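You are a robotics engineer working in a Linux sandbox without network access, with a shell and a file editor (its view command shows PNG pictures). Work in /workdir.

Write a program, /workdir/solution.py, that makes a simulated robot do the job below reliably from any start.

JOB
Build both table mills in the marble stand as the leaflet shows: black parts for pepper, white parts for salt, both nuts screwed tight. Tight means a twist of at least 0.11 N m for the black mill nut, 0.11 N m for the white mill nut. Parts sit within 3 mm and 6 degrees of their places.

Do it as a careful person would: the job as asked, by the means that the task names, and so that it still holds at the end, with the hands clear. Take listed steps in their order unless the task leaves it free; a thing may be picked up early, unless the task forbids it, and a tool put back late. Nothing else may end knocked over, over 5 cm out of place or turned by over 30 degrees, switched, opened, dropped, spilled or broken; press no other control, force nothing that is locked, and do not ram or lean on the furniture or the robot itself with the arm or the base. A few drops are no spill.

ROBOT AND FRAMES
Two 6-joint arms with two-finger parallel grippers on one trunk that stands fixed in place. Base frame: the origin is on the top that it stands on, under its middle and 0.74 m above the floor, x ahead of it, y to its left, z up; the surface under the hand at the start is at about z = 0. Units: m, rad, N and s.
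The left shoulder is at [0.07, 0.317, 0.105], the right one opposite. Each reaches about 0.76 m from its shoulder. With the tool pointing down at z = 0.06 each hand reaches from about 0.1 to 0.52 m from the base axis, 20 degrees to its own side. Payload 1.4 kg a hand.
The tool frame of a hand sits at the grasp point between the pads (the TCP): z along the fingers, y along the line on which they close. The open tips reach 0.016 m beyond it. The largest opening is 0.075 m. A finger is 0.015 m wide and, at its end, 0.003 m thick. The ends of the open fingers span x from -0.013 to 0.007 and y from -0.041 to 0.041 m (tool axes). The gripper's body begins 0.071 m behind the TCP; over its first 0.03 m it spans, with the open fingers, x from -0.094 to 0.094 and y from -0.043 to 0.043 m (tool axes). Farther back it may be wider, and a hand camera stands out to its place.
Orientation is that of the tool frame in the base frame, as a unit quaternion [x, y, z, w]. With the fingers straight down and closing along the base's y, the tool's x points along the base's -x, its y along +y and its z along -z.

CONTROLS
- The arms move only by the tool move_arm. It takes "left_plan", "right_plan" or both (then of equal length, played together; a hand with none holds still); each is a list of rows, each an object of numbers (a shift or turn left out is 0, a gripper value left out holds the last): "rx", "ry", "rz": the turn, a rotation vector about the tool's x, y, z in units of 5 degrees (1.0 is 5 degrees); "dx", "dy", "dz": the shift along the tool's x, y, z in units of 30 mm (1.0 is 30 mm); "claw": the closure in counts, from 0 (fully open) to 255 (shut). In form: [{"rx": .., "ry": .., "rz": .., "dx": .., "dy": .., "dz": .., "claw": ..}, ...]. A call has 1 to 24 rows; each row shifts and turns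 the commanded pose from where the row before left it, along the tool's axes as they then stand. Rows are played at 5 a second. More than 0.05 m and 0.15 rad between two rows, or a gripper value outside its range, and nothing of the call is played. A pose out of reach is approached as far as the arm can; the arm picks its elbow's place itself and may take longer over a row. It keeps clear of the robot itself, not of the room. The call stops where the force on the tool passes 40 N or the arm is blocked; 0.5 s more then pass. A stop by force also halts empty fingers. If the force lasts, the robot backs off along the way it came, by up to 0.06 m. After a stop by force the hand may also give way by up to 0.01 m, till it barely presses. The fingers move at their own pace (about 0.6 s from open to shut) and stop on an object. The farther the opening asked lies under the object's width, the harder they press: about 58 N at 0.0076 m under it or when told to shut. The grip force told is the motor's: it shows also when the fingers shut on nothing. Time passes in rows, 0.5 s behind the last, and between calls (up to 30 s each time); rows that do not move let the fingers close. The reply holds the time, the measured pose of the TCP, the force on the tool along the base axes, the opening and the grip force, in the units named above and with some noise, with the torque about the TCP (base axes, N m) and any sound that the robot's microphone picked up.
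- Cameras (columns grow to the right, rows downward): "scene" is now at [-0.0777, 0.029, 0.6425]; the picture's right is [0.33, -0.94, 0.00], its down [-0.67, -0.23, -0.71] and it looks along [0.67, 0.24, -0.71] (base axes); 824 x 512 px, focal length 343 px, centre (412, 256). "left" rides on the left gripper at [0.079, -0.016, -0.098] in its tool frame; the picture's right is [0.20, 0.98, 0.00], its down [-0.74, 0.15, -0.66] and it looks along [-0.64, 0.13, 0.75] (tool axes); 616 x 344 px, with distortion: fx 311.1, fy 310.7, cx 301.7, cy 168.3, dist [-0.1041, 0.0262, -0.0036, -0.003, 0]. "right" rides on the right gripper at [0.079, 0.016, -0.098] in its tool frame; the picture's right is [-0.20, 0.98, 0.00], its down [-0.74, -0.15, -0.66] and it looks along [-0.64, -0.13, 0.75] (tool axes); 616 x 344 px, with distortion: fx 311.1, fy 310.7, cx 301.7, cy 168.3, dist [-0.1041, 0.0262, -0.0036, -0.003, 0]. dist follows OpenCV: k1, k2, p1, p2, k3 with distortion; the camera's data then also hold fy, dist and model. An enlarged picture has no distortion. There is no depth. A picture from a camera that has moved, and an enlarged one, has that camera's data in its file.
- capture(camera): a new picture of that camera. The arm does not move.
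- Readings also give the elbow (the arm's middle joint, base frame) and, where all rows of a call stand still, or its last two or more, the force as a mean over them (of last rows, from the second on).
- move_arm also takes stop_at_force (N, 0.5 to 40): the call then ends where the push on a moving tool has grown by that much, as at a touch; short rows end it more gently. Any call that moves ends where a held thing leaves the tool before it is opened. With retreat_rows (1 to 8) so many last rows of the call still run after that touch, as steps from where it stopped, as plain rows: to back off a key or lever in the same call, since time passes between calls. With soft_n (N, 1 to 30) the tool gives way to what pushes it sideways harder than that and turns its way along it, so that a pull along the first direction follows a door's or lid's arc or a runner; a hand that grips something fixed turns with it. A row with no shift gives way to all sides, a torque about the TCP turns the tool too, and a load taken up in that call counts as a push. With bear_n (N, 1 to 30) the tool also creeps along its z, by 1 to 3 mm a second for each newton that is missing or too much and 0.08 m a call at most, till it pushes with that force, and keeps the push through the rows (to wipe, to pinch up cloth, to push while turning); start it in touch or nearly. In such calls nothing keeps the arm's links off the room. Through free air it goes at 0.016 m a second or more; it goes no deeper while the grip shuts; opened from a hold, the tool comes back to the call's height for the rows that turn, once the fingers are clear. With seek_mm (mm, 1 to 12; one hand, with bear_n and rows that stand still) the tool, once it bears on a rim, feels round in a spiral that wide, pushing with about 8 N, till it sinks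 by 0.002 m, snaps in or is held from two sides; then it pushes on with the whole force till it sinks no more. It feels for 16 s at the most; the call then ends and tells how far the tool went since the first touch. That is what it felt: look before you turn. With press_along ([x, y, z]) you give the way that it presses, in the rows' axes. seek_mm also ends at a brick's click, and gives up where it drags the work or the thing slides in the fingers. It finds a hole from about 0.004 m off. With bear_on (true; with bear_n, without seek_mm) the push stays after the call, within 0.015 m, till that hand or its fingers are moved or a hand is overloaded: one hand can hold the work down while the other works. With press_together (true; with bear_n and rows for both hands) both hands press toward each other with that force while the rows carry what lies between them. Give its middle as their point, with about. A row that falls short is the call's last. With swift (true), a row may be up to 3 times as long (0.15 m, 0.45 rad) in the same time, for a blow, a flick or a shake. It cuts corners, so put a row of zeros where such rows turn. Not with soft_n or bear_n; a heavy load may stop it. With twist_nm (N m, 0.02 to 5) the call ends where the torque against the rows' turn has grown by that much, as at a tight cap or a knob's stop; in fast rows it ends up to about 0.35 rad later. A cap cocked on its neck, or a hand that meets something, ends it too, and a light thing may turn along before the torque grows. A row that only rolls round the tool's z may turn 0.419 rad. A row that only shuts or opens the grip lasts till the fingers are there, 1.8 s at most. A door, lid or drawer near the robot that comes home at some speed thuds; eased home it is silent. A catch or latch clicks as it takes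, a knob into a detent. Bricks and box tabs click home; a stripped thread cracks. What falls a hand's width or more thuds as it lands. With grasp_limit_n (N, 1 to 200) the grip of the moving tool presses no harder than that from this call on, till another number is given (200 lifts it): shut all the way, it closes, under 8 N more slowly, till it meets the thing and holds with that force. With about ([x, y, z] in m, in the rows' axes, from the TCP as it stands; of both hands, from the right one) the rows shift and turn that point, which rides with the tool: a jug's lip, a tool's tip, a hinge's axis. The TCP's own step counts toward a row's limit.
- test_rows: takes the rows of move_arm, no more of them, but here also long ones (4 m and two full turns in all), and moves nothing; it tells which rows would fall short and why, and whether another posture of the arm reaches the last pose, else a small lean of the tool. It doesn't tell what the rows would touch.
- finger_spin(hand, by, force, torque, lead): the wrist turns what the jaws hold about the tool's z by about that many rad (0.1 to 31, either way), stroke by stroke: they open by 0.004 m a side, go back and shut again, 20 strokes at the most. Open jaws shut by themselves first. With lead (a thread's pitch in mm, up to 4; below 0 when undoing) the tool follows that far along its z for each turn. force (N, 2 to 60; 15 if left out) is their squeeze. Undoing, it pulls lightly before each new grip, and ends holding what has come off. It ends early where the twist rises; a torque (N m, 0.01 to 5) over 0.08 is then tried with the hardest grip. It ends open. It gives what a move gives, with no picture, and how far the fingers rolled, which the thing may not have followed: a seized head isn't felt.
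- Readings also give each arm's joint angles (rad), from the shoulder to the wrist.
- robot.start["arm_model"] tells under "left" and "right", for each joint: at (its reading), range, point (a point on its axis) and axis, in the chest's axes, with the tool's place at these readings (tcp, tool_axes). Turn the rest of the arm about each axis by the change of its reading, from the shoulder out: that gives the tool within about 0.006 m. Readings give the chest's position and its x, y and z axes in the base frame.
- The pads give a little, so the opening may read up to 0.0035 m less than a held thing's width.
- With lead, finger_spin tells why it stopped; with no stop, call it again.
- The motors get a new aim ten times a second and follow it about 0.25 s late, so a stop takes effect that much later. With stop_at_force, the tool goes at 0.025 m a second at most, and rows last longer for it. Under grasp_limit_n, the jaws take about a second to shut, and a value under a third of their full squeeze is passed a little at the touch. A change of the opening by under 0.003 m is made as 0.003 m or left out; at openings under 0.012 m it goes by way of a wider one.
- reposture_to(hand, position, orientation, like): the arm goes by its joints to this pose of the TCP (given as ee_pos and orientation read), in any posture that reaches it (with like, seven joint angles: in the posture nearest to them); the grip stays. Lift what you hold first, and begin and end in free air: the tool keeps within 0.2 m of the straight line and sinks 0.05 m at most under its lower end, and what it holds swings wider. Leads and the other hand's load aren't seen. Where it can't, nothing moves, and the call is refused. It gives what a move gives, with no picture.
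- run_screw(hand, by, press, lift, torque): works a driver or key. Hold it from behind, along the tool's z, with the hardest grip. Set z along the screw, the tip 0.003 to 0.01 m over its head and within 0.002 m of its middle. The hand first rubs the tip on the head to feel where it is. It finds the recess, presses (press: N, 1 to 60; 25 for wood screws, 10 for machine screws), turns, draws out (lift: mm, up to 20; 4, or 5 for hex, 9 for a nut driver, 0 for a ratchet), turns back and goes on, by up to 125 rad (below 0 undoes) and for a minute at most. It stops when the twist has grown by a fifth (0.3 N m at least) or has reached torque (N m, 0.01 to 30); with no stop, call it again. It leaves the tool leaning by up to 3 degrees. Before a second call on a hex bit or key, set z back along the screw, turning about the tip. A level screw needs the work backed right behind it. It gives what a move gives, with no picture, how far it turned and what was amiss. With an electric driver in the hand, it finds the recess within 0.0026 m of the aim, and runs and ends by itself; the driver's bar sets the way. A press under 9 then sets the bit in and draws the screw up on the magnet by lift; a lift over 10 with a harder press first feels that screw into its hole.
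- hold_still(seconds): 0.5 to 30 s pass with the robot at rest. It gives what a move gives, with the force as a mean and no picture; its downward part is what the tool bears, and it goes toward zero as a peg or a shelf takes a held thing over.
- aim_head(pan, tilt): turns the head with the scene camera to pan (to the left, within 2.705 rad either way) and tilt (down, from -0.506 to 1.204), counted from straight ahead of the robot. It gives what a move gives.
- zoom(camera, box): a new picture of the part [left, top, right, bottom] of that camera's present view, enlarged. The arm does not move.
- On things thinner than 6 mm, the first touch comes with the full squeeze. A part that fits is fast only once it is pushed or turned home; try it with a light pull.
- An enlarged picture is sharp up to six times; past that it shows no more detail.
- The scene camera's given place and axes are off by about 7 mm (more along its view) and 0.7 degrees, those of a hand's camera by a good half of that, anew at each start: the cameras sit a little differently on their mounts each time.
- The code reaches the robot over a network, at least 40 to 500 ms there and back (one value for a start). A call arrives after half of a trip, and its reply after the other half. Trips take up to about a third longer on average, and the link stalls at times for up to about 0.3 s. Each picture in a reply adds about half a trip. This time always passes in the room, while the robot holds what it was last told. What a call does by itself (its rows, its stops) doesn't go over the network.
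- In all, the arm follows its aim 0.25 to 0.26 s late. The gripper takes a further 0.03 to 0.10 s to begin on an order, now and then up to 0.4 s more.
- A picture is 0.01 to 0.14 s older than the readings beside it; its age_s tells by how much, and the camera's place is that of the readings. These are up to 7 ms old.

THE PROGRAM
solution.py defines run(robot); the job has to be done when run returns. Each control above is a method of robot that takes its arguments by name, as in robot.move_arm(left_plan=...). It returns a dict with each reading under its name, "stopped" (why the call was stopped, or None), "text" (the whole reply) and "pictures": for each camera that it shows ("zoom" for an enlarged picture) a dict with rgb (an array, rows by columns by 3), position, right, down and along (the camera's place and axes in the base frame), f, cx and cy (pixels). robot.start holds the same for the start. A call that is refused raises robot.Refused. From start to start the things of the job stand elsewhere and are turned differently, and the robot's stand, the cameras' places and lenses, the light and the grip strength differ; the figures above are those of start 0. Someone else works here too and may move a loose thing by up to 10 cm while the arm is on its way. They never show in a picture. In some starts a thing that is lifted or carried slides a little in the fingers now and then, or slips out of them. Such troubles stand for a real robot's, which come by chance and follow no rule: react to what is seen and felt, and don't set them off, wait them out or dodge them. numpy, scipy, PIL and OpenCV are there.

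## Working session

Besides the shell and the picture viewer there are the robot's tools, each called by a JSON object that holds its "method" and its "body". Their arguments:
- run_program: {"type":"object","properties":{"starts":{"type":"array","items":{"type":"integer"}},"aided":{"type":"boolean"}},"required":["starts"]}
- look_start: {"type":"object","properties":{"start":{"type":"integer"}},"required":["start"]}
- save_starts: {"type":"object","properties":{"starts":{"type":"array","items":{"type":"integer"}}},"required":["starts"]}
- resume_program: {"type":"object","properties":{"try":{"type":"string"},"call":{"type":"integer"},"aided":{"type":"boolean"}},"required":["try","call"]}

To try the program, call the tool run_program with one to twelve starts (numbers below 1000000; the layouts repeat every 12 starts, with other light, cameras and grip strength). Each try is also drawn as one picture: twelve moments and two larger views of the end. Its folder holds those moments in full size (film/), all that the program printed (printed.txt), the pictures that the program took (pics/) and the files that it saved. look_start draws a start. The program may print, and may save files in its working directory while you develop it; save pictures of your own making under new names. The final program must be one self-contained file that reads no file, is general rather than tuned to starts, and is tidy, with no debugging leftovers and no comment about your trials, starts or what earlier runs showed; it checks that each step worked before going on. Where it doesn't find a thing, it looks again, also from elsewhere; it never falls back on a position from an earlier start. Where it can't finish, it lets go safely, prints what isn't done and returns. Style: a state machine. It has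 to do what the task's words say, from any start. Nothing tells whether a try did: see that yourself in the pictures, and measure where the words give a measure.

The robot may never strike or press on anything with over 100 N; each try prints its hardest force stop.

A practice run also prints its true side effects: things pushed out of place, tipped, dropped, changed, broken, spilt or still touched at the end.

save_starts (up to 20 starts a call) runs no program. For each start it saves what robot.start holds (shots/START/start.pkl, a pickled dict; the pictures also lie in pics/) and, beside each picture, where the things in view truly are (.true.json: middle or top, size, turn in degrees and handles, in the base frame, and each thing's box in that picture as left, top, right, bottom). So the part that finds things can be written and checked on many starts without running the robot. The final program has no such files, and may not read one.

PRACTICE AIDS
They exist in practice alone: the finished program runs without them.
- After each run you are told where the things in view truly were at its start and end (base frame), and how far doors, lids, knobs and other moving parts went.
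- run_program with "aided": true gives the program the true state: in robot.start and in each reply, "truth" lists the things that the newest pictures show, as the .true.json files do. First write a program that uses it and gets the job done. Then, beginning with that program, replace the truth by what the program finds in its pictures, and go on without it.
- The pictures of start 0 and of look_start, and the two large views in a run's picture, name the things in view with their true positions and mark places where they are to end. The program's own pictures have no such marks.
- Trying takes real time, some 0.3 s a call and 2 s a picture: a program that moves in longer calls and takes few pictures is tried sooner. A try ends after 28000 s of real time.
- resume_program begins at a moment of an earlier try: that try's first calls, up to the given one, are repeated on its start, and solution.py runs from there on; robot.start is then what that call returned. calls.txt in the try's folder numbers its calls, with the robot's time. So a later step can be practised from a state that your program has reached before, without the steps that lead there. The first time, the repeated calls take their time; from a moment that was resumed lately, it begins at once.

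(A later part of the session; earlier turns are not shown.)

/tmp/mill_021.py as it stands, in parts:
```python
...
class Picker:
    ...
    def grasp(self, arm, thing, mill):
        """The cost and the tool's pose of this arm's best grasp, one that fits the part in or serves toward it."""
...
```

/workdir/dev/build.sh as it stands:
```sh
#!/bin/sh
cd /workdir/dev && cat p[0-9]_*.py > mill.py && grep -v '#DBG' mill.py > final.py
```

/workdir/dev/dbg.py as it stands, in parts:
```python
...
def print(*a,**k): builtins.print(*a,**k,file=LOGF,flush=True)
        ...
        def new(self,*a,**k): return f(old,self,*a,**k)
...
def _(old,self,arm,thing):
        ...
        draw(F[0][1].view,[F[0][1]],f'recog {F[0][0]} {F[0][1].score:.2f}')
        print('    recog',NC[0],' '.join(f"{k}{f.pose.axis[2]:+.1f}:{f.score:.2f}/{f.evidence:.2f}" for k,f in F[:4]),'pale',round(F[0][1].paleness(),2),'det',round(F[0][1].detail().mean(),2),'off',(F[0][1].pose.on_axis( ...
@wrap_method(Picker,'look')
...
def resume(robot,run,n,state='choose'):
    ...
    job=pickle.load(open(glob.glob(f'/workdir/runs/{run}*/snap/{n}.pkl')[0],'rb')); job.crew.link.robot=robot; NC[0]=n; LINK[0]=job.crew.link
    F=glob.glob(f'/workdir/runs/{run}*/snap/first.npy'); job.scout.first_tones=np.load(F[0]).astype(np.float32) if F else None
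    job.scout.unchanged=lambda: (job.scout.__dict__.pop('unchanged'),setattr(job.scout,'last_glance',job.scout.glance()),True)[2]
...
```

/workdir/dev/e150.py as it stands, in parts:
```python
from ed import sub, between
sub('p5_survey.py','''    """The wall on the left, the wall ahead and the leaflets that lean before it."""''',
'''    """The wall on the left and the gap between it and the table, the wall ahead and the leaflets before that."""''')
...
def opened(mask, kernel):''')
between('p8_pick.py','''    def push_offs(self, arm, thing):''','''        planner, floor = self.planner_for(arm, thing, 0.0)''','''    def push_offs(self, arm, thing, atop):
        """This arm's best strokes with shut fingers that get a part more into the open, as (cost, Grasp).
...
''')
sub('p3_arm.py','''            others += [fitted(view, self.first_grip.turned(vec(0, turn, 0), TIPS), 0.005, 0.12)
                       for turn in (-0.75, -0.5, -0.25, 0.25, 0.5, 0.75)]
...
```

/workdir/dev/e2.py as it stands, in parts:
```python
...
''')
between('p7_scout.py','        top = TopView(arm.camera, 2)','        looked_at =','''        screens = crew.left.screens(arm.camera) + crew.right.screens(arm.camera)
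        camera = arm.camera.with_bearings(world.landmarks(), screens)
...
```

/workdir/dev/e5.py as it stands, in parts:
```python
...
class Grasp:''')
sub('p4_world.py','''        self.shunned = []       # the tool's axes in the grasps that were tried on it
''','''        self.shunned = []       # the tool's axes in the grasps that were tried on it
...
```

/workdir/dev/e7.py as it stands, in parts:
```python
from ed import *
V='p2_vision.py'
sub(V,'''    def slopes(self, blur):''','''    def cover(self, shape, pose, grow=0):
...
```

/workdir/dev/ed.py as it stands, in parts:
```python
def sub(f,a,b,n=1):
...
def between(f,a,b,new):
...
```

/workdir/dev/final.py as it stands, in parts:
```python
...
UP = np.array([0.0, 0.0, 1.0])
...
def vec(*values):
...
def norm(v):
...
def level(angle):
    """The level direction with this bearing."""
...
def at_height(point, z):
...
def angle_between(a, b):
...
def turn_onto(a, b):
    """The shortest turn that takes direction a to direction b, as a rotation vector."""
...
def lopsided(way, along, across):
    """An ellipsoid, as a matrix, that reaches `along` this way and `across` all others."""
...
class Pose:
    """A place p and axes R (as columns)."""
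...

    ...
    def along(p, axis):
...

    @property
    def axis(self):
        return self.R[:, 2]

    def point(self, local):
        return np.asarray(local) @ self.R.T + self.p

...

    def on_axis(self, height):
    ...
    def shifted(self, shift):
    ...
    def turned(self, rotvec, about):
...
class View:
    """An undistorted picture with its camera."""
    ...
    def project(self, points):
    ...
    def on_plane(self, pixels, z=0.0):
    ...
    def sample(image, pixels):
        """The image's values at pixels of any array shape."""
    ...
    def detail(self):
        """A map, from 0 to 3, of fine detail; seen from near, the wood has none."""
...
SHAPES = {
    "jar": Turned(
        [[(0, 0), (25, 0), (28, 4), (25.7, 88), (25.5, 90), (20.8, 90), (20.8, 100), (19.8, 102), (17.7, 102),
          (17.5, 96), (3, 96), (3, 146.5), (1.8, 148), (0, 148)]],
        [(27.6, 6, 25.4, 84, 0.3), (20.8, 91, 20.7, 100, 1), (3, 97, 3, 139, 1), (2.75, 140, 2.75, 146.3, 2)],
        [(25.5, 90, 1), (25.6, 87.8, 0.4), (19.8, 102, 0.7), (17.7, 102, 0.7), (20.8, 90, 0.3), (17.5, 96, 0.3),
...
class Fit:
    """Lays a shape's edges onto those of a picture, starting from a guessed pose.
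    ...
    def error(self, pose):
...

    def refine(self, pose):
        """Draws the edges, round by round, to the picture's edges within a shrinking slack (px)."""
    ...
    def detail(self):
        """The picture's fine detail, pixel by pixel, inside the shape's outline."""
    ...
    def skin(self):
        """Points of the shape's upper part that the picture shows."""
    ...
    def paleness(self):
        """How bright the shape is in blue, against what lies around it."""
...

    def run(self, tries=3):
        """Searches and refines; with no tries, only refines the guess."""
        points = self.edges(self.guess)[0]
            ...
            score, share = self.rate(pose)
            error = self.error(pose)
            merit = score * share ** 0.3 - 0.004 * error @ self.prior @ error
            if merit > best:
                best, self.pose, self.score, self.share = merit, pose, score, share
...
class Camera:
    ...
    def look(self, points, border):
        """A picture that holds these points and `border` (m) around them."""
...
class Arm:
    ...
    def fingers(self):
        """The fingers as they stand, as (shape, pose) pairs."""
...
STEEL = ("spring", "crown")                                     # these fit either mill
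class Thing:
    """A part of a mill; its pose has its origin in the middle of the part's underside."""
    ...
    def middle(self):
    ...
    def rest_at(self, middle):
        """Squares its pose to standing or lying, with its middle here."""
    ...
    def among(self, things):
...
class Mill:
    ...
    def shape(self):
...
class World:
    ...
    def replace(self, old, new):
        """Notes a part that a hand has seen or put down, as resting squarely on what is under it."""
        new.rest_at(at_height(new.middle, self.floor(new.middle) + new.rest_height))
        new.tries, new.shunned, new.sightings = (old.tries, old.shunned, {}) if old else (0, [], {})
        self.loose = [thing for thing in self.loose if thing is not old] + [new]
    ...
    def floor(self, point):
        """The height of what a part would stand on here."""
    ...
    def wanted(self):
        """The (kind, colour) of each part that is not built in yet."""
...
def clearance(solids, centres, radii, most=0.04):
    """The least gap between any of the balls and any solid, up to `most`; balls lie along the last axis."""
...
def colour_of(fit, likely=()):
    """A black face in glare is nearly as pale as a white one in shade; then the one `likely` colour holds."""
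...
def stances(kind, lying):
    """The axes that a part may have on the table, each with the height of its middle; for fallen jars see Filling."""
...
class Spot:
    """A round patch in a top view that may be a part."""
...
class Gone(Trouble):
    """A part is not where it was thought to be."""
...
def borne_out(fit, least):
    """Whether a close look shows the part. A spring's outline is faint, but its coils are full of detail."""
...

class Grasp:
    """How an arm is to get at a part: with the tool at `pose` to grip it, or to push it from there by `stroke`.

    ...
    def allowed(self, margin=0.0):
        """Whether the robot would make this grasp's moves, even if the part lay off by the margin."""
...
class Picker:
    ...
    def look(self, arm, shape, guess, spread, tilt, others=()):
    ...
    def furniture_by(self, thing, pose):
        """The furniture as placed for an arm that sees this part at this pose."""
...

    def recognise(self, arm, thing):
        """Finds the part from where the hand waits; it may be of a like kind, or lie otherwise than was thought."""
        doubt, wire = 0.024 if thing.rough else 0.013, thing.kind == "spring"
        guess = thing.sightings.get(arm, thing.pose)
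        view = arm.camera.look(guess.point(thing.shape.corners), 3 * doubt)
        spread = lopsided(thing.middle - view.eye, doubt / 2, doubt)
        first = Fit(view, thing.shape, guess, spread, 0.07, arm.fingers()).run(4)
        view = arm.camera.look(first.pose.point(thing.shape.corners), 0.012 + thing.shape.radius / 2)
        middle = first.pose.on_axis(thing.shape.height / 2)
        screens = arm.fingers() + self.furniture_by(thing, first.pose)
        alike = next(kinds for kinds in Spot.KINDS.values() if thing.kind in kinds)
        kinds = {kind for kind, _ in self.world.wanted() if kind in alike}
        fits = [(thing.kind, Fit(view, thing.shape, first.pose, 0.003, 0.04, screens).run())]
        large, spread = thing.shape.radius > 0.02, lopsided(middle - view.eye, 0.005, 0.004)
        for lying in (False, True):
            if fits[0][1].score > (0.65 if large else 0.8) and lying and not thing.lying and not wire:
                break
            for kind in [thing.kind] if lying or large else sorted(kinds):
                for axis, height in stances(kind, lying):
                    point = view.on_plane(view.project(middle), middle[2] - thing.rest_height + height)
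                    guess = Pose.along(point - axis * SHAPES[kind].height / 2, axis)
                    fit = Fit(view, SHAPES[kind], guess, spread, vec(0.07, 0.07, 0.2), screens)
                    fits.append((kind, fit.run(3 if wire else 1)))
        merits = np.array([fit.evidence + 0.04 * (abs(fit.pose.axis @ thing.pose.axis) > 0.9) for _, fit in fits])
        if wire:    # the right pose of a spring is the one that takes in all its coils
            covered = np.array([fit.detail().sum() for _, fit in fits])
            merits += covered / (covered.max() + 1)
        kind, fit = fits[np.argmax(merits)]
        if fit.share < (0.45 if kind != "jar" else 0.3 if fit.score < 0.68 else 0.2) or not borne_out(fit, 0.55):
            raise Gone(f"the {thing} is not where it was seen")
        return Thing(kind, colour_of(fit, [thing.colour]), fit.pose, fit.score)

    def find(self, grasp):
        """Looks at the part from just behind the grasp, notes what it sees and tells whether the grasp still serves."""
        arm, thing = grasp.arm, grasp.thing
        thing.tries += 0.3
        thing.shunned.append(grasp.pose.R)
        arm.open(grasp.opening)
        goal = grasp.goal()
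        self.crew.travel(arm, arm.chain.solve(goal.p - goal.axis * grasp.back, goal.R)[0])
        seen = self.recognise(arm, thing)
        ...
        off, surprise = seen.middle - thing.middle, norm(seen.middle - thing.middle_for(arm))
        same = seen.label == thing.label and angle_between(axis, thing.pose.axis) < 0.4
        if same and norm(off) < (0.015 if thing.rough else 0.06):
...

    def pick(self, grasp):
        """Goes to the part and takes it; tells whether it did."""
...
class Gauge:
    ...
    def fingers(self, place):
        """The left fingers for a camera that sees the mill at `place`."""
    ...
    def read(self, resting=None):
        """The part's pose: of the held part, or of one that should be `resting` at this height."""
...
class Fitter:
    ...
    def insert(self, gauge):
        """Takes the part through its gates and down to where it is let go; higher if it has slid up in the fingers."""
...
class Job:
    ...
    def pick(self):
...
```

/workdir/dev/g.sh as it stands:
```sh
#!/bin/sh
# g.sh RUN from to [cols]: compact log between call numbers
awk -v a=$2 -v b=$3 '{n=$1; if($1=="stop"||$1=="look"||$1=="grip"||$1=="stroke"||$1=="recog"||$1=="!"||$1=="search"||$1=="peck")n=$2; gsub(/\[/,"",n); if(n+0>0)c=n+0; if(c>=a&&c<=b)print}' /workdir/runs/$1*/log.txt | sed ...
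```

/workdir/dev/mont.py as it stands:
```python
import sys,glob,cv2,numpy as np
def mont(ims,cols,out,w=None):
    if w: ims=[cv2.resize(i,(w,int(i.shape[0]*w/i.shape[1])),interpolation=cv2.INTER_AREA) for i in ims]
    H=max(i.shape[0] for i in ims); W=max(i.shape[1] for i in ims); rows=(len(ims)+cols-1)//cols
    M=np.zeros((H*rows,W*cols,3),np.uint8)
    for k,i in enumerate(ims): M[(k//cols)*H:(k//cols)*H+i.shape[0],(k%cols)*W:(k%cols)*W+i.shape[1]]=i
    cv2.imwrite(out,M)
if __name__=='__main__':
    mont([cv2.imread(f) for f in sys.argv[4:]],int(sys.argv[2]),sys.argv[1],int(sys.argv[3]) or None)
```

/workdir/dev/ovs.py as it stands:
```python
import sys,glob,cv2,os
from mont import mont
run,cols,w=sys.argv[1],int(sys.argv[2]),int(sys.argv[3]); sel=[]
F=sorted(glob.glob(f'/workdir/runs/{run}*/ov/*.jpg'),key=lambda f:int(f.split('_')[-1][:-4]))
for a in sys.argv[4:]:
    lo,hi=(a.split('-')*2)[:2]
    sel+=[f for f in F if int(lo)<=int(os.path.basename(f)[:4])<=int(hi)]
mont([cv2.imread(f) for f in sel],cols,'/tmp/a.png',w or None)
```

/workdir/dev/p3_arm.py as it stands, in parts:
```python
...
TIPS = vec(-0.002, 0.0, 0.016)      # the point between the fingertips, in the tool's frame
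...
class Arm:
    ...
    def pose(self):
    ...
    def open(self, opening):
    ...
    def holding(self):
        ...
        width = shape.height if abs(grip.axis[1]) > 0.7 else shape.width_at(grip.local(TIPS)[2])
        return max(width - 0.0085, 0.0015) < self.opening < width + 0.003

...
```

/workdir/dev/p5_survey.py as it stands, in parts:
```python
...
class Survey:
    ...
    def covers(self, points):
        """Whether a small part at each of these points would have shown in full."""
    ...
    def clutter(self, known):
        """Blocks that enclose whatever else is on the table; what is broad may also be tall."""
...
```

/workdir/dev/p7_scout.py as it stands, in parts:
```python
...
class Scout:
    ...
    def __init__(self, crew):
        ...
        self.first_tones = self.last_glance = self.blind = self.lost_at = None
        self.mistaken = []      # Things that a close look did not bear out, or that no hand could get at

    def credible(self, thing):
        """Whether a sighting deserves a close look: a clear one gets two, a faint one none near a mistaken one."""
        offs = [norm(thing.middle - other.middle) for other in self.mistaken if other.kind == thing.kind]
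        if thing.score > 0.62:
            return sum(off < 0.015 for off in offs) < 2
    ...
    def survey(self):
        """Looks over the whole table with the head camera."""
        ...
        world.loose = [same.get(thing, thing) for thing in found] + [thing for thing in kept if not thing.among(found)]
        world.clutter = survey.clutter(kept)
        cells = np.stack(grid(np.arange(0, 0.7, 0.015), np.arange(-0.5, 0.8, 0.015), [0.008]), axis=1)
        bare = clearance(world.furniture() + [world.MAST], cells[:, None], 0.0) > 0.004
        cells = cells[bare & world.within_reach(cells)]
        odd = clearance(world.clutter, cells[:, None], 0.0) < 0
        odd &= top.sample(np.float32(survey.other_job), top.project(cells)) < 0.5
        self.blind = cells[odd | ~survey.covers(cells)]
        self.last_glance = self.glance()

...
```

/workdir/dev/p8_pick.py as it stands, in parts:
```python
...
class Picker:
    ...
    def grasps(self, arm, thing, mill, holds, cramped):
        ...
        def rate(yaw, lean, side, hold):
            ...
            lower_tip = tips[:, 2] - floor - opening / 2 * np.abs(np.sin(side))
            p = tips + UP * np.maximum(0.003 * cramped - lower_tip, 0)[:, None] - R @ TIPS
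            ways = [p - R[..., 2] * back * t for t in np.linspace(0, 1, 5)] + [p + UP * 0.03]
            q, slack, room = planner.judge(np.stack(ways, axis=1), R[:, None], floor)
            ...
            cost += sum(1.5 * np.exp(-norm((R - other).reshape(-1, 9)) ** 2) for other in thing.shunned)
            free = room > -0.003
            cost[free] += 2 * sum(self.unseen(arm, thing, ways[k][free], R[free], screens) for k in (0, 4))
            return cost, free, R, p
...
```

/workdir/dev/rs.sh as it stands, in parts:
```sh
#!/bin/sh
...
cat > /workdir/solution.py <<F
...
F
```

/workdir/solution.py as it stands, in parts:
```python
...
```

```bash
cd /workdir/dev; cat > e90.py <<'E'
from ed import *
sub('p3_arm.py',"< self.opening < width + 0.003","< self.opening < width + 0.0012")
# bystanders
sub('p7_scout.py','''        self.mistaken = []      # Things that a close look did not bear out, or that no hand could get at
''','''        self.mistaken = []      # Things that a close look did not bear out, or that no hand could get at
        self.bystanders = []    # the blocks around the things of another job
''')
sub('p7_scout.py','''        offs = [norm(thing.middle - other.middle) for other in self.mistaken if other.kind == thing.kind]
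''','''        if thing.kind != "jar" and clearance(self.bystanders, thing.middle[None], 0.0) < 0.018:
            return False
        offs = [norm(thing.middle - other.middle) for other in self.mistaken if other.kind == thing.kind]
''')
sub('p7_scout.py','''        world.clutter = survey.clutter(kept)
''','''        world.clutter = survey.clutter(kept)
        self.bystanders = self.bystanders or survey.of_other_job(world.clutter)
''')
sub('p7_scout.py','''        odd = clearance(world.clutter, cells[:, None], 0.0) < 0
        odd &= top.sample(np.float32(survey.other_job), top.project(cells)) < 0.5
        self.blind = cells[odd | ~survey.covers(cells)]
''','''        cells = cells[clearance(self.bystanders, cells[:, None], 0.0) > 0.018]
        self.blind = cells[(clearance(world.clutter, cells[:, None], 0.0) < 0) | ~survey.covers(cells)]
''')
s=open('p5_survey.py').read().rstrip('\n')
s+='''

    def of_other_job(self, blocks):
        """Those blocks that lie, for their size, close by the red things of another job."""
        apart = np.float32(ndimage.distance_transform_edt(~self.other_job) * MM)
        return [(shape, pose) for shape, pose in blocks if self.other_job.any()
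                and self.top.sample(apart, self.top.project(shape.corners * (1, 1, 0))).min()
                < 0.3 * np.ptp(shape.corners[:, :2], axis=0).max()]
'''
open('p5_survey.py','w').write(s)
# low grasps on lying parts
sub('p8_pick.py','''            p = tips + UP * np.maximum(0.003 * cramped - lower_tip, 0)[:, None] - R @ TIPS
''','''            tips += UP * np.maximum(0.003 * cramped - lower_tip, 0)[:, None]
            p = tips - R @ TIPS
''')
sub('p8_pick.py','''            free = room > -0.003
            cost[free] += 2 * sum(''','''            free = (room > -0.003) & (tips[:, 2] < (thing.pose.p + axis * hold[:, None])[:, 2] + 0.2 * shape.radius)
            cost[free] += 2 * sum(''')
E
python e90.py; cat ed.py; grep -n "explore\|def discomfort" -A0 p*_*.py; sed -n 1,60p p6_plan.py
```

```text
def sub(f,a,b,n=1):
    f='/workdir/dev/'+f; s=open(f).read(); assert s.count(a)>=1,(f,a); open(f,'w').write(s.replace(a,b) if n==0 else s.replace(a,b,n))
def between(f,a,b,new):
    f='/workdir/dev/'+f; s=open(f).read(); i=s.index(a); j=s.index(b,i) if b else len(s); open(f,'w').write(s[:i]+new+s[j:])
p6_plan.py:50:    def discomfort(slack, room):
--
p8_pick.py:85:    def explore(self, rate, low, high, count):
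--
p8_pick.py:176:        found = self.explore(rate, low, high, 2400 if cramped else 400)
--
p8_pick.py:223:        found = self.explore(rate, low, high, 4000)


# ---------------------------------------------------------------------------------- planning

PARK = vec(0.0, -0.5, 1.1, 0.97, 0.0, 0.0)      # out of the head camera's sight of the table
TURNS = np.arange(-np.pi, np.pi, np.pi / 18)


def filling(shape):
    """Small balls (x, y, z, radius) just under a part's skin."""
    return np.array([(*point, 3) for r, low, high in shape.drums
                     for z in np.linspace(low + 3, high - 3, int((high - low) / 25) + 2)
                     for point in circle(0, 0, z, r - 3)[:40:5 if r > 7 else 40]]) * MM


class Planner:
    """Judges an arm's postures against solids, and finds ways among them."""

    MARGIN = 0.012

    def __init__(self, arm, solids, opening, chance):
        self.arm, self.chain, self.solids, self.chance = arm, arm.chain, solids, chance
        self.carried = self.chain.hand_balls(opening)
        self.carried[:, 3] += np.minimum(0.06 * norm(self.carried[:, :3] - TIPS), 0.01)
        if arm.load:
            load = filling(arm.load.shape)
            self.carried = np.vstack([self.carried, np.c_[arm.grip.point(load[:, :3]), load[:, 3]]])

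    def room(self, q):
        """For each posture, the least gap to a solid or to the arm itself, and the lowest point's height."""
        centres, radii = self.chain.balls(q, self.carried)
        hand, shoulder = slice(len(self.carried) + 2), centres[..., -1:, :]
        off, upper_arm = centres[..., hand, :] - shoulder, unit(centres[..., -2:-1, :] - shoulder)
        along = np.clip(np.sum(off * upper_arm, axis=-1), 0, Chain.UPPER)
        own = np.minimum(norm(off) - 0.045, norm(off - along[..., None] * upper_arm) - 0.03) - radii[hand]
        gaps = np.minimum(clearance(self.solids, centres[..., :-2, :], radii[:-2]), own.min(axis=-1))
        return gaps, (centres[..., 2] - radii).min(axis=-1)

    def judge(self, p, R, floor=0.0):
        """Takes rows of tool poses. Gives their postures and, by row, the least slack and room."""
        q, slack = self.chain.solve(p, np.broadcast_to(R, p.shape + (3,)))
        slack = slack.min(axis=1)
        room = np.full(len(p), -1.0)
        if (slack > 0.04).any():
            gaps, lowest = self.room(q[slack > 0.04])
            room[slack > 0.04] = np.where(lowest.min(axis=1) > floor - 0.004, gaps.min(axis=1), -1.0)
        return q, slack, room

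    @staticmethod
    def discomfort(slack, room):
        tight = np.maximum(vec(0.03, 0.012, 0.002) - room[:, None], 0) @ vec(12, 70, 300)
        return tight + 3 * np.maximum(0.25 - slack, 0)

    def hiding(self, postures, points, eye):
        """For each posture, the share of these points that the arm hides from the eye."""
        centres, radii = self.chain.balls(postures, self.carried)
        return np.array([Balls.cover(row, radii, points, eye).mean() for row in centres])

    def near(self, q):
        """Postures above and behind this one."""
```

```bash
cd /workdir/dev; cat > e91.py <<'E'
from ed import *
sub('p8_pick.py','''            free = (room > -0.003) & (tips[:, 2] < (thing.pose.p + axis * hold[:, None])[:, 2] + 0.2 * shape.radius)
            cost[free] += 2 * sum(''','''            rides_up = thing.lying & (tips[:, 2] > thing.pose.p[2] + axis[2] * hold + 0.2 * shape.radius)
            free, cost = (room > -0.003) & ~rides_up, cost + 10 * rides_up
            cost[free] += 2 * sum(''')
between('p8_pick.py','    def recognise(self, arm, thing):','    def find(self, grasp):','''    def recognise(self, arm, thing):
        """Finds the part from where the hand waits; it may be of a like kind, or lie otherwise than was thought."""
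        doubt, wire = 0.024 if thing.rough else 0.013, thing.kind == "spring"
        guess = thing.sightings.get(arm, thing.pose)
        view = arm.camera.look(guess.point(thing.shape.corners), 3 * doubt)
        first = Fit(view, thing.shape, guess, lopsided(thing.middle - view.eye, doubt / 2, doubt), 0.07, arm.fingers())
        view = arm.camera.look(first.run(4).pose.point(thing.shape.corners), 0.012 + thing.shape.radius / 2)
        middle = first.pose.on_axis(thing.shape.height / 2)
        screens = arm.fingers() + self.furniture_by(thing, first.pose)
        alike = next(kinds for kinds in Spot.KINDS.values() if thing.kind in kinds)
        kinds = {kind for kind, _ in self.world.wanted() if kind in alike}
        fits = [(thing.kind, Fit(view, thing.shape, first.pose, 0.003, 0.04, screens).run())]
        large, spread = thing.shape.radius > 0.02, lopsided(middle - view.eye, 0.005, 0.004)
        for lying in (False, True):
            if fits[0][1].score > (0.65 if large else 0.8) and lying and not thing.lying and not wire:
                break
            for kind in [thing.kind] if lying or large else sorted(kinds):
                for axis, height in stances(kind, lying):
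                    point = view.on_plane(view.project(middle), middle[2] - thing.rest_height + height)
                    guess = Pose.along(point - axis * SHAPES[kind].height / 2, axis)
                    fit = Fit(view, SHAPES[kind], guess, spread, vec(0.07, 0.07, 0.2), screens)
                    fits.append((kind, fit.run(3 if wire else 1)))
        merits = np.array([fit.evidence + 0.04 * (abs(fit.pose.axis @ thing.pose.axis) > 0.9) for _, fit in fits])
        if wire:    # the right pose of a spring is the one that takes in all its coils
            covered = np.array([fit.detail().sum() for _, fit in fits])
            merits += covered / (covered.max() + 1)
        self.fits = [fits[i] for i in np.argsort(-merits)]  #DBG
        kind, fit = fits[np.argmax(merits)]
        if fit.score < 0.68 and not wire and kind != "jar":
            leaning = askew(first, doubt)
            self.fits.insert(0, (thing.kind, leaning))  #DBG
            if leaning.score > 0.65 and leaning.evidence > fit.evidence + 0.08:
                kind, fit = thing.kind, leaning
        if fit.share < (0.45 if kind != "jar" else 0.3 if fit.score < 0.68 else 0.2) or not borne_out(fit, 0.55):
            raise Gone(f"the {thing} is not where it was seen")
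        if kind not in STEEL and fit.warmth() > 0.4:
            raise Gone(f"what seemed to be the {thing} is neither black nor white")
        return Thing(kind, colour_of(fit, [thing.colour]), fit.pose, fit.score)

''')
sub('p8_pick.py','''class Grasp:
''','''def askew(fit, doubt):
    """The best fit in the same view at any angle, for a part that leans on something."""
    shape, fits = fit.shape, []
    middle = fit.guess.on_axis(shape.height / 2)
    spread = lopsided(middle - fit.view.eye, 0.005, doubt)
    for number, z in enumerate(np.arange(0.985, shape.reversible - 1, -0.03)):
        axis = level(2.4 * number) * np.sqrt(1 - z * z) + UP * z
        guess = Pose.along(middle - axis * shape.height / 2, axis)
        fits.append(Fit(fit.view, shape, guess, spread, 0.2, fit.screens).run(1))
    return max(fits, key=lambda one: one.evidence)


class Grasp:
''')
sub('p2_vision.py','''    def run(self, tries=3):
        """Searches and refines''','''    def warmth(self):
        """How much more red than blue the shape is: about 0 for black and white, toward 1 for red and brass."""
        red, _, blue = self.view.sample(self.view.rgb, self.view.project(self.skin())).T
        return np.median((red - blue) / (red + blue + 20))

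    def run(self, tries=3):
        """Searches and refines''')
sub('p4_world.py','''        """Notes a part that a hand has seen or put down, as resting squarely on what is under it."""
        new.rest_at(at_height(new.middle, self.floor(new.middle) + new.rest_height))
''','''        """Notes a part that a hand has seen or put down as resting on what is under it; one seen leaning stays so."""
        seen = new.pose
        new.rest_at(at_height(new.middle, self.floor(new.middle) + new.rest_height))
        if old and abs(seen.axis @ new.pose.axis) < 0.97:
            new.pose = Pose.along(new.middle + UP * 0.003 - seen.axis * new.shape.height / 2, seen.axis)
''')
sub('dbg.py',"'det',round(F[0][1].detail().mean(),2),","'warm',round(F[0][1].warmth(),2),'det',round(F[0][1].detail().mean(),2),")
E
python e91.py; sh build.sh; python lint.py; awk 'length>120' final.py
cat > t81.py <<'E'
import glob,pickle,numpy as np,cv2,collections,sys
from mill import *
import mill
D=collections.defaultdict(list)
for f in glob.glob('/workdir/runs/0*/ov/*.pkl'):
    d=pickle.load(open(f,'rb'))
    if not d['txt'].startswith('recog'): continue
    kind=d['txt'].split()[1]
    if kind in STEEL: continue
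    v=View(dict(rgb=d['rgb'],position=d['eye'],right=d['axes'][0],down=d['axes'][1],along=d['axes'][2],f=d['f'],cx=d['centre'][0]+.5,cy=d['centre'][1]+.5))
    P=Pose(d['poses'][0][2],d['poses'][0][3]); fit=Fit(v,SHAPES[kind],P,.001)
    D[kind,'w' if fit.paleness()>1.1 else 'b'].append((round(float(fit.warmth()),2),d['txt'][-4:],f[14:]))
for k in sorted(D):
    L=sorted(D[k]); print(k,len(L),L[0][0],L[len(L)//2][0],L[-3:])
E
python t81.py
```

```text
unused local votes {'guess'}
unused local try_out {'lying', 'kinds'}
attrs never read set()
('cone', 'b') 11 0.02 0.15 [(0.2, '0.78', '034_start44/ov/0486_186.pkl'), (0.2, '0.81', '034_start45/ov/0409_153.pkl'), (0.24, '0.85', '034_start43/ov/0441_177.pkl')]
('cone', 'w') 9 0.08 0.14 [(0.16, '0.91', '034_start40/ov/0536_223.pkl'), (0.17, '0.84', '034_start42/ov/0463_192.pkl'), (0.25, '0.79', '034_start43/ov/0495_203.pkl')]
('jar', 'b') 22 0.09 0.15 [(0.19, '0.75', '048_start61/ov/0042_0.pkl'), (0.21, '0.79', '034_start40/ov/0044_0.pkl'), (0.22, '0.76', '034_start43/ov/0051_0.pkl')]
('jar', 'w') 21 0.07 0.12 [(0.14, '0.83', '041_start62/ov/0555_103.pkl'), (0.14, '0.84', '048_start39/ov/0114_28.pkl'), (0.15, '0.78', '048_start112/ov/0091_22.pkl')]
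('nut', 'b') 10 0.1 0.18 [(0.19, '0.80', '034_start42/ov/0921_386.pkl'), (0.19, '0.81', '034_start44/ov/0724_309.pkl'), (0.25, '0.76', '034_start40/ov/0718_320.pkl')]
('nut', 'w') 22 0.04 0.11 [(0.15, '0.80', '037_start57/ov/1291_103.pkl'), (0.17, '0.84', '026_start9/ov/0858_1.pkl'), (0.18, '0.81', '026_start9/ov/0963_3.pkl')]
('ring', 'b') 14 0.12 0.2 [(0.22, '0.91', '034_start41/ov/0282_117.pkl'), (0.25, '0.87', '034_start37/ov/0371_130.pkl'), (0.28, '0.78', '050_start117/ov/0446_3.pkl')]
('ring', 'w') 23 0.05 0.14 [(0.2, '0.92', '034_start46/ov/0296_121.pkl'), (0.2, '0.97', '034_start40/ov/0431_170.pkl'), (0.22, '0.93', '034_start44/ov/0433_160.pkl')]
```

```bash
cd /workdir/dev; python - <<'E'
from ed import *
sub('p8_pick.py','fit.warmth() > 0.4:','fit.warmth() > 0.44:')
sub('dbg.py',"    F=glob.glob(f'/workdir/runs/{run}*/snap/first.npy');","    job.scout.__dict__.setdefault('bystanders',[])\n    F=glob.glob(f'/workdir/runs/{run}*/snap/first.npy');")
E
sh build.sh; sh rs.sh 051_start74 1910 "" 330; cat ../solution.py
```

```text
import sys; sys.path.insert(0,'/workdir/dev')
import mill, dbg, traceback
dbg.OPT.update(pkl=True,snap=True,cap=1910+330,)
def run(robot):
    try: dbg.resume(robot,'051_start74',1910)
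    except Exception as e: dbg.print(traceback.format_exc()); print(repr(e))
    finally: dbg.print(dbg.now(),'END')
```

{"method": "resume_program", "body": {"try": "051_start74", "call": 1910, "aided": true}}

```text
start 74: the program ran to its end; ended at 2030 s after 330 calls; force stops 0; side effects: none; picture: runs/052_start74/film.png
truly, at the start (base frame, m): marble mill stand middle [0.304, 0.42, 0.013], turned -92.0 degrees; peppercorn jar middle [0.406, 0.322, 0.074], turned -6.0 degrees; mill spring middle [0.357, 0.159, 0.008], turned -17.0 degrees; black grinding ring middle [0.275, 0.624, 0.012], turned -71.0 degrees; black grinding cone middle [0.127, 0.495, 0.01], turned -115.0 degrees; steel mill crown middle [0.31, 0.053, 0.025], turned -144.0 degrees; rock salt jar middle [0.137, -0.029, 0.074], turned 165.0 degrees; mill spring middle [0.56, 0.514, 0.008], turned 93.0 degrees; white grinding ring middle [0.35, 0.582, 0.012], turned -179.0 degrees; white grinding cone middle [0.393, 0.078, 0.01], turned -159.0 degrees; steel mill crown middle [0.338, 0.236, 0.025], turned 138.0 degrees; white mill nut middle [0.414, 0.225, 0.009], turned 76.0 degrees; red crossbar middle [0.35, -0.25, 0.021], turned 0.0 degrees; black thumb nut middle [0.415, -0.38, 0.009], turned -180.0 degrees; bar rest middle [0.35, -0.205, 0.007], turned 0.0 degrees; funnel bridge middle [0.35, -0.165, 0.018], turned 0.0 degrees
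truly, at the end (base frame, m): marble mill stand middle [0.305, 0.42, 0.013], turned -92.0 degrees; peppercorn jar middle [0.315, 0.475, 0.086], turned 4.0 degrees; black grinding ring middle [0.316, 0.475, 0.12], turned 106.0 degrees; black grinding cone middle [0.316, 0.475, 0.134], turned -149.0 degrees; steel mill crown middle [0.315, 0.475, 0.127], turned -74.0 degrees; rock salt jar middle [0.311, 0.366, 0.086], turned 140.0 degrees; mill spring middle [0.311, 0.366, 0.116], turned 2.0 degrees; white grinding ring middle [0.311, 0.365, 0.12], turned 55.0 degrees; steel mill crown middle [0.311, 0.366, 0.127], turned -4.0 degrees; black mill nut middle [0.231, 0.414, 0.013], turned -20.0 degrees; white mill nut middle [0.311, 0.366, 0.161], turned 27.0 degrees; mill parts board middle [0.195, 0.385, 0.01], turned -90.0 degrees; leaflet middle [0.566, 0.264, 0.133], turned -90.0 degrees
RuntimeError('cap')
```

```bash
cd /workdir/dev; sh g.sh 052_start74 1900 2100 200 | head -50; python ovs.py 052_start74 4 420 1910-1990
```

```text
[1913 t1585 cpu4] PICK left black nut [230.9 415. 13.] lying lean -0.44 side 0.15 open 0.029 hold 0.01
 recog 1917 nut-1.0:0.85/0.86 nut+0.0:0.53/0.49 nut-0.0:0.48/0.44 nut+0.0:0.35/0.29 pale 0.44 warm 0.07 det 0.61 off [-4. 11.3 0.9]
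[1922 t1603 cpu7] PICK left black nut [226.9 426.4 11.5] upside lean 0.4 side 0.0 open 0.046 hold 0.012
 recog 1925 nut-0.9:0.59/0.59 nut-0.9:0.63/0.63 nut+0.0:0.48/0.46 nut+1.0:0.42/0.40 pale 0.34 warm 0.25 det 0.32 off [3.2 1.8 6.9]
 look 1928 0.46 d0.2 [-8.6 -2. 42.1]
 look 1930 0.49 d0.3 [-8.4 -0. 18.5]
 stop 1931 row 3 : F [-0.4 0.9 2.2]
 look 1932 0.56 d0.3 [-11.1 1.1 12.4]
 stop 1933 row 2 : F [0.9 1.6 2.]
 look 1934 0.56 d0.3 [-11.3 1. 12.2]
 stop 1935 row 2 : F [-1.1 -0.1 3.4]
 look 1936 0.55 d0.3 [-11.5 1.1 12.3]
pick: the fingers did not get round the black nut
[1936 t1618 cpu10] RECOVER
[1937 t1620 cpu10] SURVEY
 UNMATCHED [('black mill nut', array([231., 414., 13.]), 158)]
 stand [306.1 421.7] -92.0 lack [] clutter 10 nuw0.92 nub0.61L
[1967 t1638 cpu20] PICK left black nut [231.4 415. 13.] lying lean 0.0 side -0.34 open 0.029 hold 0.005
 recog 1970 nut-0.0:0.72/0.72 nut+0.1:0.50/0.49 nut+0.0:0.46/0.45 nut-1.0:0.46/0.43 pale 0.83 warm 0.27 det 0.17 off [16.2 -13.6 -11.3]
[1974 t1656 cpu27] PICK left black nut [247.6 401.4 13.] lying lean 0.63 side 0.18 open 0.0 hold 0.007
 shove black nut [-9.6 54.2 0.] tip [1.1 -6.4 13.1]
 recog 1977 nut-0.8:0.65/0.64 nut+1.0:0.46/0.43 nut-0.0:0.45/0.42 nut-0.0:0.40/0.37 pale 1.03 warm 0.32 det 0.21 off [-2.8 -0.6 -11.1]
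 shoved 1978 [(array([231., 414., 13.]), 158, -20.0)] -> [(array([231., 414., 13.]), 158, -20.0)]
pick: the black nut is not where it was seen
[1978 t1660 cpu30] RECOVER
[1979 t1665 cpu30] SURVEY
 changes 2015 [('black nut', 0.63, array([231.4, 415.1, 13.]), array([-0.8, -0.6, 0.]))]
 UNMATCHED [('black mill nut', array([231., 414., 13.]), 158)]
 stand [306.1 421.7] -92.0 lack [] clutter 10 nuw0.91 nub0.63L
[2019 t1686 cpu43] PICK left black nut [231.4 415.1 13.] lying lean 0.13 side -0.38 open 0.029 hold 0.004
 recog 2022 nut-0.9:0.69/0.69 nut-1.0:0.54/0.53 nut+0.0:0.49/0.47 nut+0.1:0.48/0.46 pale 0.2 warm 0.24 det 0.41 off [2.7 6.8 8.7]
[2026 t1702 cpu46] PICK left black nut [234.1 421.9 11.5] upside lean 0.59 side -0.0 open 0.046 hold 0.012
 recog 2029 nut+0.8:0.66/0.67 nut-0.9:0.61/0.61 nut-0.0:0.41/0.38 nut-1.0:0.35/0.32 pale 0.24 warm 0.26 det 0.44 off [-0.6 9.9 -2.2]
[2032 t1713 cpu50] PICK left black nut [234.1 421.9 11.5] upside lean 0.46 side -0.0 open 0.046 hold 0.012
 recog 2035 nut-0.7:0.67/0.67 nut-0.9:0.48/0.47 nut+0.0:0.41/0.38 nut+1.0:0.36/0.33 pale 0.46 warm 0.22 det 0.6 off [-10.1 -33.5 44.4]
[2039 t1731 cpu56] PICK left black nut [224. 388.4 16.] lying lean 0.5 side -0.18 open 0.0 hold 0.001
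 shove black nut [20.8 -118.2 0.] tip [-1. 5.5 12.4]
 recog 2042 nut-0.5:0.71/0.69 nut-0.5:0.68/0.68 nut-0.0:0.32/0.28 nut+0.0:0.29/0.25 pale 0.86 warm 0.31 det 0.02 off [23.5 -19.3 -7.2]
 look 2046 0.18 d0.0 [9.6 -2. 59.6]
 look 2048 0.17 d0.0 [11.1 -1.6 41.]
 shoved 2052 [(array([231., 414., 13.]), 158, -20.0)] -> [(array([231., 414., 13.]), 158, -20.0)]
[2052 t1751 cpu58] SURVEY
 changes 2088 []
 UNMATCHED [('black mill nut', array([231., 414., 13.]), 158)]
 stand [306.1 421.7] -92.0 lack [('nut', 'black')] clutter 11 nuw0.92
[2092 t1772 cpu70] PICK left white nut [417.7 227. 8.5] lean 0.35 side 0.0 open 0.046 hold 0.005
 recog 2095 nut+1.0:0.86/0.88 nut+1.0:0.86/0.88 nut-1.0:0.61/0.61 pale 2.27 warm 0.13 det 0.49 off [-1.4 -7.3 6.8]
 look 2098 0.85 d0.3 [1. -2.1 54.1]
 look 2100 0.79 d0.2 [0.6 0.3 32.6]
```

View /tmp/a.png

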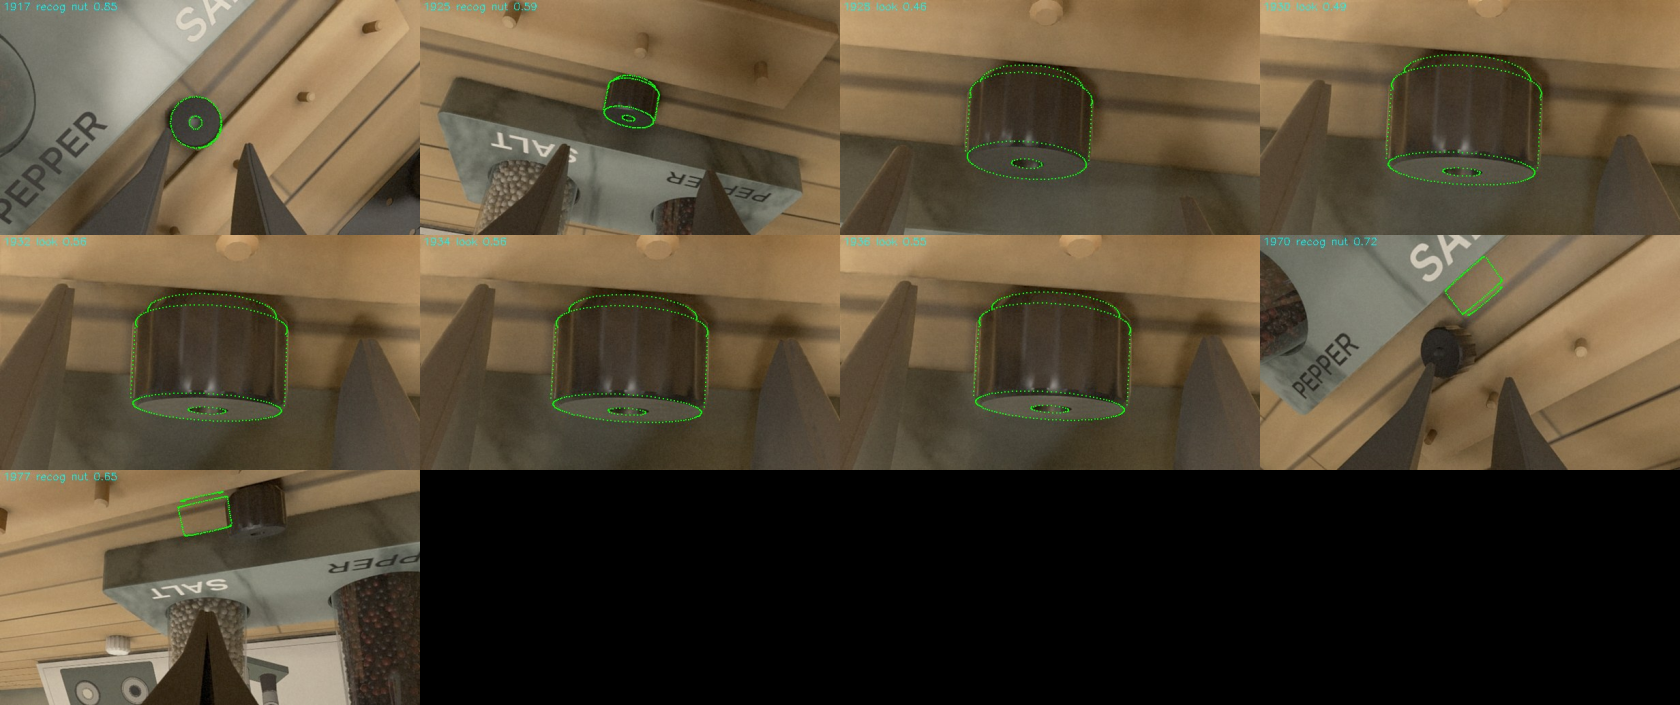

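```bash
cd /workdir/dev; cat > t82.py <<'E'
import glob,pickle,numpy as np,collections
D=collections.defaultdict(list)
for f in glob.glob('/workdir/runs/0[34]*/ov/*.pkl'):
    d=pickle.load(open(f,'rb'))
    if not d['txt'].startswith('recog') or float(d['txt'][-4:])<.55: continue
    z=d['poses'][0][3][2,2]; t=np.arccos(abs(z)) if abs(z)>.7 else np.arcsin(abs(z))
    D[d['txt'].split()[1],abs(z)>.7].append((round(float(t),2),d['txt'][-4:],f[14:-4]))
for k in sorted(D):
    L=sorted(D[k]); print(k,len(L),L[len(L)//2][0],L[-3:])
E
python t82.py; grep -n "def lopsided" -A6 p1_base.py; grep -n "^TIPS" p*_*.py
```

```text
('cone', np.False_) 2 0.04 [(0.02, '0.80', '033_start28/ov/0924_0'), (0.04, '0.61', '033_start28/ov/0973_8')]
('cone', np.True_) 18 0.05 [(0.06, '0.91', '034_start40/ov/0536_223'), (0.07, '0.81', '034_start37/ov/0512_188'), (0.07, '0.83', '034_start37/ov/0570_220')]
('crown', np.False_) 6 0.02 [(0.02, '0.62', '037_start57/ov/0886_0'), (0.03, '0.72', '037_start57/ov/0930_2'), (0.08, '0.80', '034_start45/ov/0617_270')]
('crown', np.True_) 19 0.05 [(0.07, '0.91', '034_start45/ov/0556_237'), (0.08, '0.89', '034_start40/ov/0595_254'), (0.11, '0.74', '034_start43/ov/0623_272')]
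('jar', np.False_) 1 0.1 [(0.1, '0.67', '041_start62/ov/0213_0')]
('jar', np.True_) 40 0.04 [(0.08, '0.83', '034_start41/ov/0103_24'), (0.09, '0.76', '034_start43/ov/0051_0'), (0.1, '0.73', '048_start115/ov/0066_0')]
('nut', np.True_) 26 0.05 [(0.07, '0.94', '037_start57/ov/1311_104'), (0.08, '0.80', '037_start57/ov/1291_103'), (0.08, '0.82', '034_start43/ov/0725_313')]
('ring', np.False_) 7 0.06 [(0.06, '0.90', '045_start107/ov/0609_2'), (0.07, '0.75', '044_start107/ov/0791_2'), (0.1, '0.73', '045_start107/ov/0603_1')]
('ring', np.True_) 22 0.04 [(0.06, '0.94', '034_start40/ov/0371_138'), (0.06, '0.95', '034_start45/ov/0355_125'), (0.07, '0.97', '034_start40/ov/0431_170')]
('spring', np.False_) 1 0.03 [(0.03, '0.77', '034_start44/ov/0231_92')]
('spring', np.True_) 35 0.04 [(0.12, '0.73', '048_start112/ov/0201_62'), (0.12, '0.79', '048_start115/ov/0282_80'), (0.12, '0.83', '034_start43/ov/0276_93')]
86:def lopsided(way, along, across):
87-    """An ellipsoid, as a matrix, that reaches `along` this way and `across` all others."""
88-    return across * np.eye(3) + (along - across) * np.outer(unit(way), unit(way))
89-
90-
91-class Pose:
92-    """A place p and axes R (as columns)."""
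p3_arm.py:5:TIPS = vec(-0.002, 0.0, 0.016)      # the point between the fingertips, in the tool's frame
```

```bash
cd /workdir/dev; cat > e92.py <<'E'
from ed import *
between('p4_world.py','''        """Notes a part that a hand has seen or put down as resting''','        new.tries, new.shunned','''        """Notes a part that a hand has seen or put down, as resting on what is under it."""
        if old and new.leaning:
            lowest = min(new.pose.point(new.shape.corners), key=lambda corner: corner[2])
            new.pose = new.pose.shifted(UP * (self.floor(lowest) - lowest[2]))
        else:
            new.rest_at(at_height(new.middle, self.floor(new.middle) + new.rest_height))
''')
sub('p4_world.py','''    @property
    def rest_height(self):''','''    @property
    def leaning(self):
        return 0.2 < abs(self.pose.axis[2]) < 0.98

    @property
    def rest_height(self):''')
between('p8_pick.py','        same = seen.label == thing.label and','    def pick(self, grasp):','''        turn = angle_between(axis, thing.pose.axis)
        same = seen.label == thing.label and turn < (0.2 if seen.leaning or thing.leaning else 0.4)
        if same and norm(off) < (0.015 if thing.rough else 0.06):
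            thing.sightings[arm] = thing.pose.turned(turn_onto(thing.pose.axis, axis), thing.middle).shifted(off)
            return surprise < 0.028 and grasp.allowed()
        if seen.among(other for other in self.world.loose if other is not thing and other.colour == seen.colour):
            raise Gone(f"the {thing} was mistaken for the {seen}")
        middle, unmoved = seen.middle, norm(off) < 0.02 and not thing.rough
        seen.pose = seen.pose.shifted(-off * unmoved)       # the head camera is placed more truly than a hand's
        self.world.replace(thing, seen)
        seen.sightings[arm] = seen.pose.shifted((middle - seen.middle) * unmoved)
        return False

''')
between('p8_pick.py','def askew(fit, doubt):','class Grasp:','''def askew(first, colour):
    """The best fit, at any angle, of a part that may lean on something; it starts from a `first` fit's guess."""
    shape, fits = first.shape, []
    middle = first.guess.on_axis(shape.height / 2)
    for number, z in enumerate(np.arange(0.985, shape.reversible - 1, -0.03)):
        axis = level(2.4 * number) * np.sqrt(1 - z * z) + UP * z
        guess = Pose.along(middle - axis * shape.height / 2, axis)
        fits.append(Fit(first.view, shape, guess, lopsided(middle - first.view.eye, 0.005, 0.012), 0.2, first.screens))
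    palest, darkest = {"black": (0.7, 0.0), "white": (np.inf, 1.3), "steel": (np.inf, 0.0)}[colour]
    fits = [fit for fit in fits if fit.run(1).score > 0.55 and darkest < fit.paleness() < palest]
    return max(fits, key=lambda fit: fit.evidence - 0.004 * fit.strain(fit.pose), default=None)


''')
between('p8_pick.py','        if fit.score < 0.68 and not wire and kind != "jar":','        if fit.share < (0.45','''        leaning = askew(first, thing.colour) if fit.score < 0.66 and not wire and kind != "jar" else None
        if leaning: self.fits.insert(0, (thing.kind, leaning))  #DBG
        if leaning and leaning.evidence - 0.004 * leaning.strain(leaning.pose) > max(fit.evidence + 0.05, 0.55):
            kind, fit = thing.kind, leaning
''')
sub('p2_vision.py','''    def refine(self, pose):''','''    def strain(self, pose):
        """How far a pose lies from the guess, as a square, in units of the doubt about it."""
        return self.error(pose) @ self.prior @ self.error(pose)

    def refine(self, pose):''')
sub('p2_vision.py','''            error = self.error(pose)
            merit = score * share ** 0.3 - 0.004 * error @ self.prior @ error
''','''            merit = score * share ** 0.3 - 0.004 * self.strain(pose)
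''')
E
python e92.py; sh build.sh; python lint.py; awk 'length>120' final.py; grep -n "sightings" p*_*.py | cut -c1-170
```

```text
unused local votes {'guess'}
unused local try_out {'kinds', 'lying'}
attrs never read set()
p4_world.py:18:        self.sightings = {}     # by arm: its pose in that arm's readings
p4_world.py:34:        return self.sightings.get(arm, self.pose).on_axis(self.shape.height / 2)
p4_world.py:143:        new.tries, new.shunned, new.sightings = (old.tries, old.shunned, {}) if old else (0, [], {})
p8_pick.py:77:        return self.thing.sightings.get(self.arm, self.thing.pose) * self.thing.pose.inverse() * self.pose
p8_pick.py:135:        planner.solids += [(shape, pose.shifted(off)) for shape, pose in World.KEEP_OUT if arm in thing.sightings]
p8_pick.py:263:            start, pose = grasp.goal(), thing.sightings[arm]
p8_pick.py:267:                thing.sightings[arm] = pose.shifted(fit.pose.on_axis(thing.shape.height / 2) - thing.middle_for(arm))
p8_pick.py:286:        guess = thing.sightings.get(arm, thing.pose)
p8_pick.py:335:            thing.sightings[arm] = thing.pose.turned(turn_onto(thing.pose.axis, axis), thing.middle).shifted(off)
p8_pick.py:342:        seen.sightings[arm] = seen.pose.shifted((middle - seen.middle) * unmoved)
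p8_pick.py:351:        pose = thing.sightings.pop(arm)
```

```bash
cd /workdir/dev; sh rs.sh 051_start74 1910 "until='xx'" 170
```

```text
(no output)
```

{"method": "resume_program", "body": {"try": "051_start74", "call": 1910, "aided": true}}

```text
start 74: the program ran to its end; ended at 1788 s after 170 calls; force stops 0; side effects: none; picture: runs/053_start74/film.png
truly, at the start (base frame, m): marble mill stand middle [0.304, 0.42, 0.013], turned -92.0 degrees; peppercorn jar middle [0.406, 0.322, 0.074], turned -6.0 degrees; mill spring middle [0.357, 0.159, 0.008], turned -17.0 degrees; black grinding ring middle [0.275, 0.624, 0.012], turned -71.0 degrees; black grinding cone middle [0.127, 0.495, 0.01], turned -115.0 degrees; steel mill crown middle [0.31, 0.053, 0.025], turned -144.0 degrees; rock salt jar middle [0.137, -0.029, 0.074], turned 165.0 degrees; mill spring middle [0.56, 0.514, 0.008], turned 93.0 degrees; white grinding ring middle [0.35, 0.582, 0.012], turned -179.0 degrees; white grinding cone middle [0.393, 0.078, 0.01], turned -159.0 degrees; steel mill crown middle [0.338, 0.236, 0.025], turned 138.0 degrees; white mill nut middle [0.414, 0.225, 0.009], turned 76.0 degrees; red crossbar middle [0.35, -0.25, 0.021], turned 0.0 degrees; black thumb nut middle [0.415, -0.38, 0.009], turned -180.0 degrees; bar rest middle [0.35, -0.205, 0.007], turned 0.0 degrees; funnel bridge middle [0.35, -0.165, 0.018], turned 0.0 degrees
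truly, at the end (base frame, m): marble mill stand middle [0.304, 0.42, 0.013], turned -92.0 degrees; peppercorn jar middle [0.315, 0.474, 0.086], turned -32.0 degrees; steel mill crown middle [0.315, 0.474, 0.127], turned -109.0 degrees; rock salt jar middle [0.311, 0.364, 0.086], turned -104.0 degrees; steel mill crown middle [0.311, 0.364, 0.127], turned 102.0 degrees; black mill nut middle [0.315, 0.474, 0.165], turned -178.0 degrees; white mill nut middle [0.414, 0.225, 0.009], turned 76.0 degrees; mill parts board middle [0.195, 0.385, 0.01], turned -90.0 degrees; leaflet middle [0.566, 0.264, 0.133], turned -90.0 degrees
RuntimeError('cap')
```

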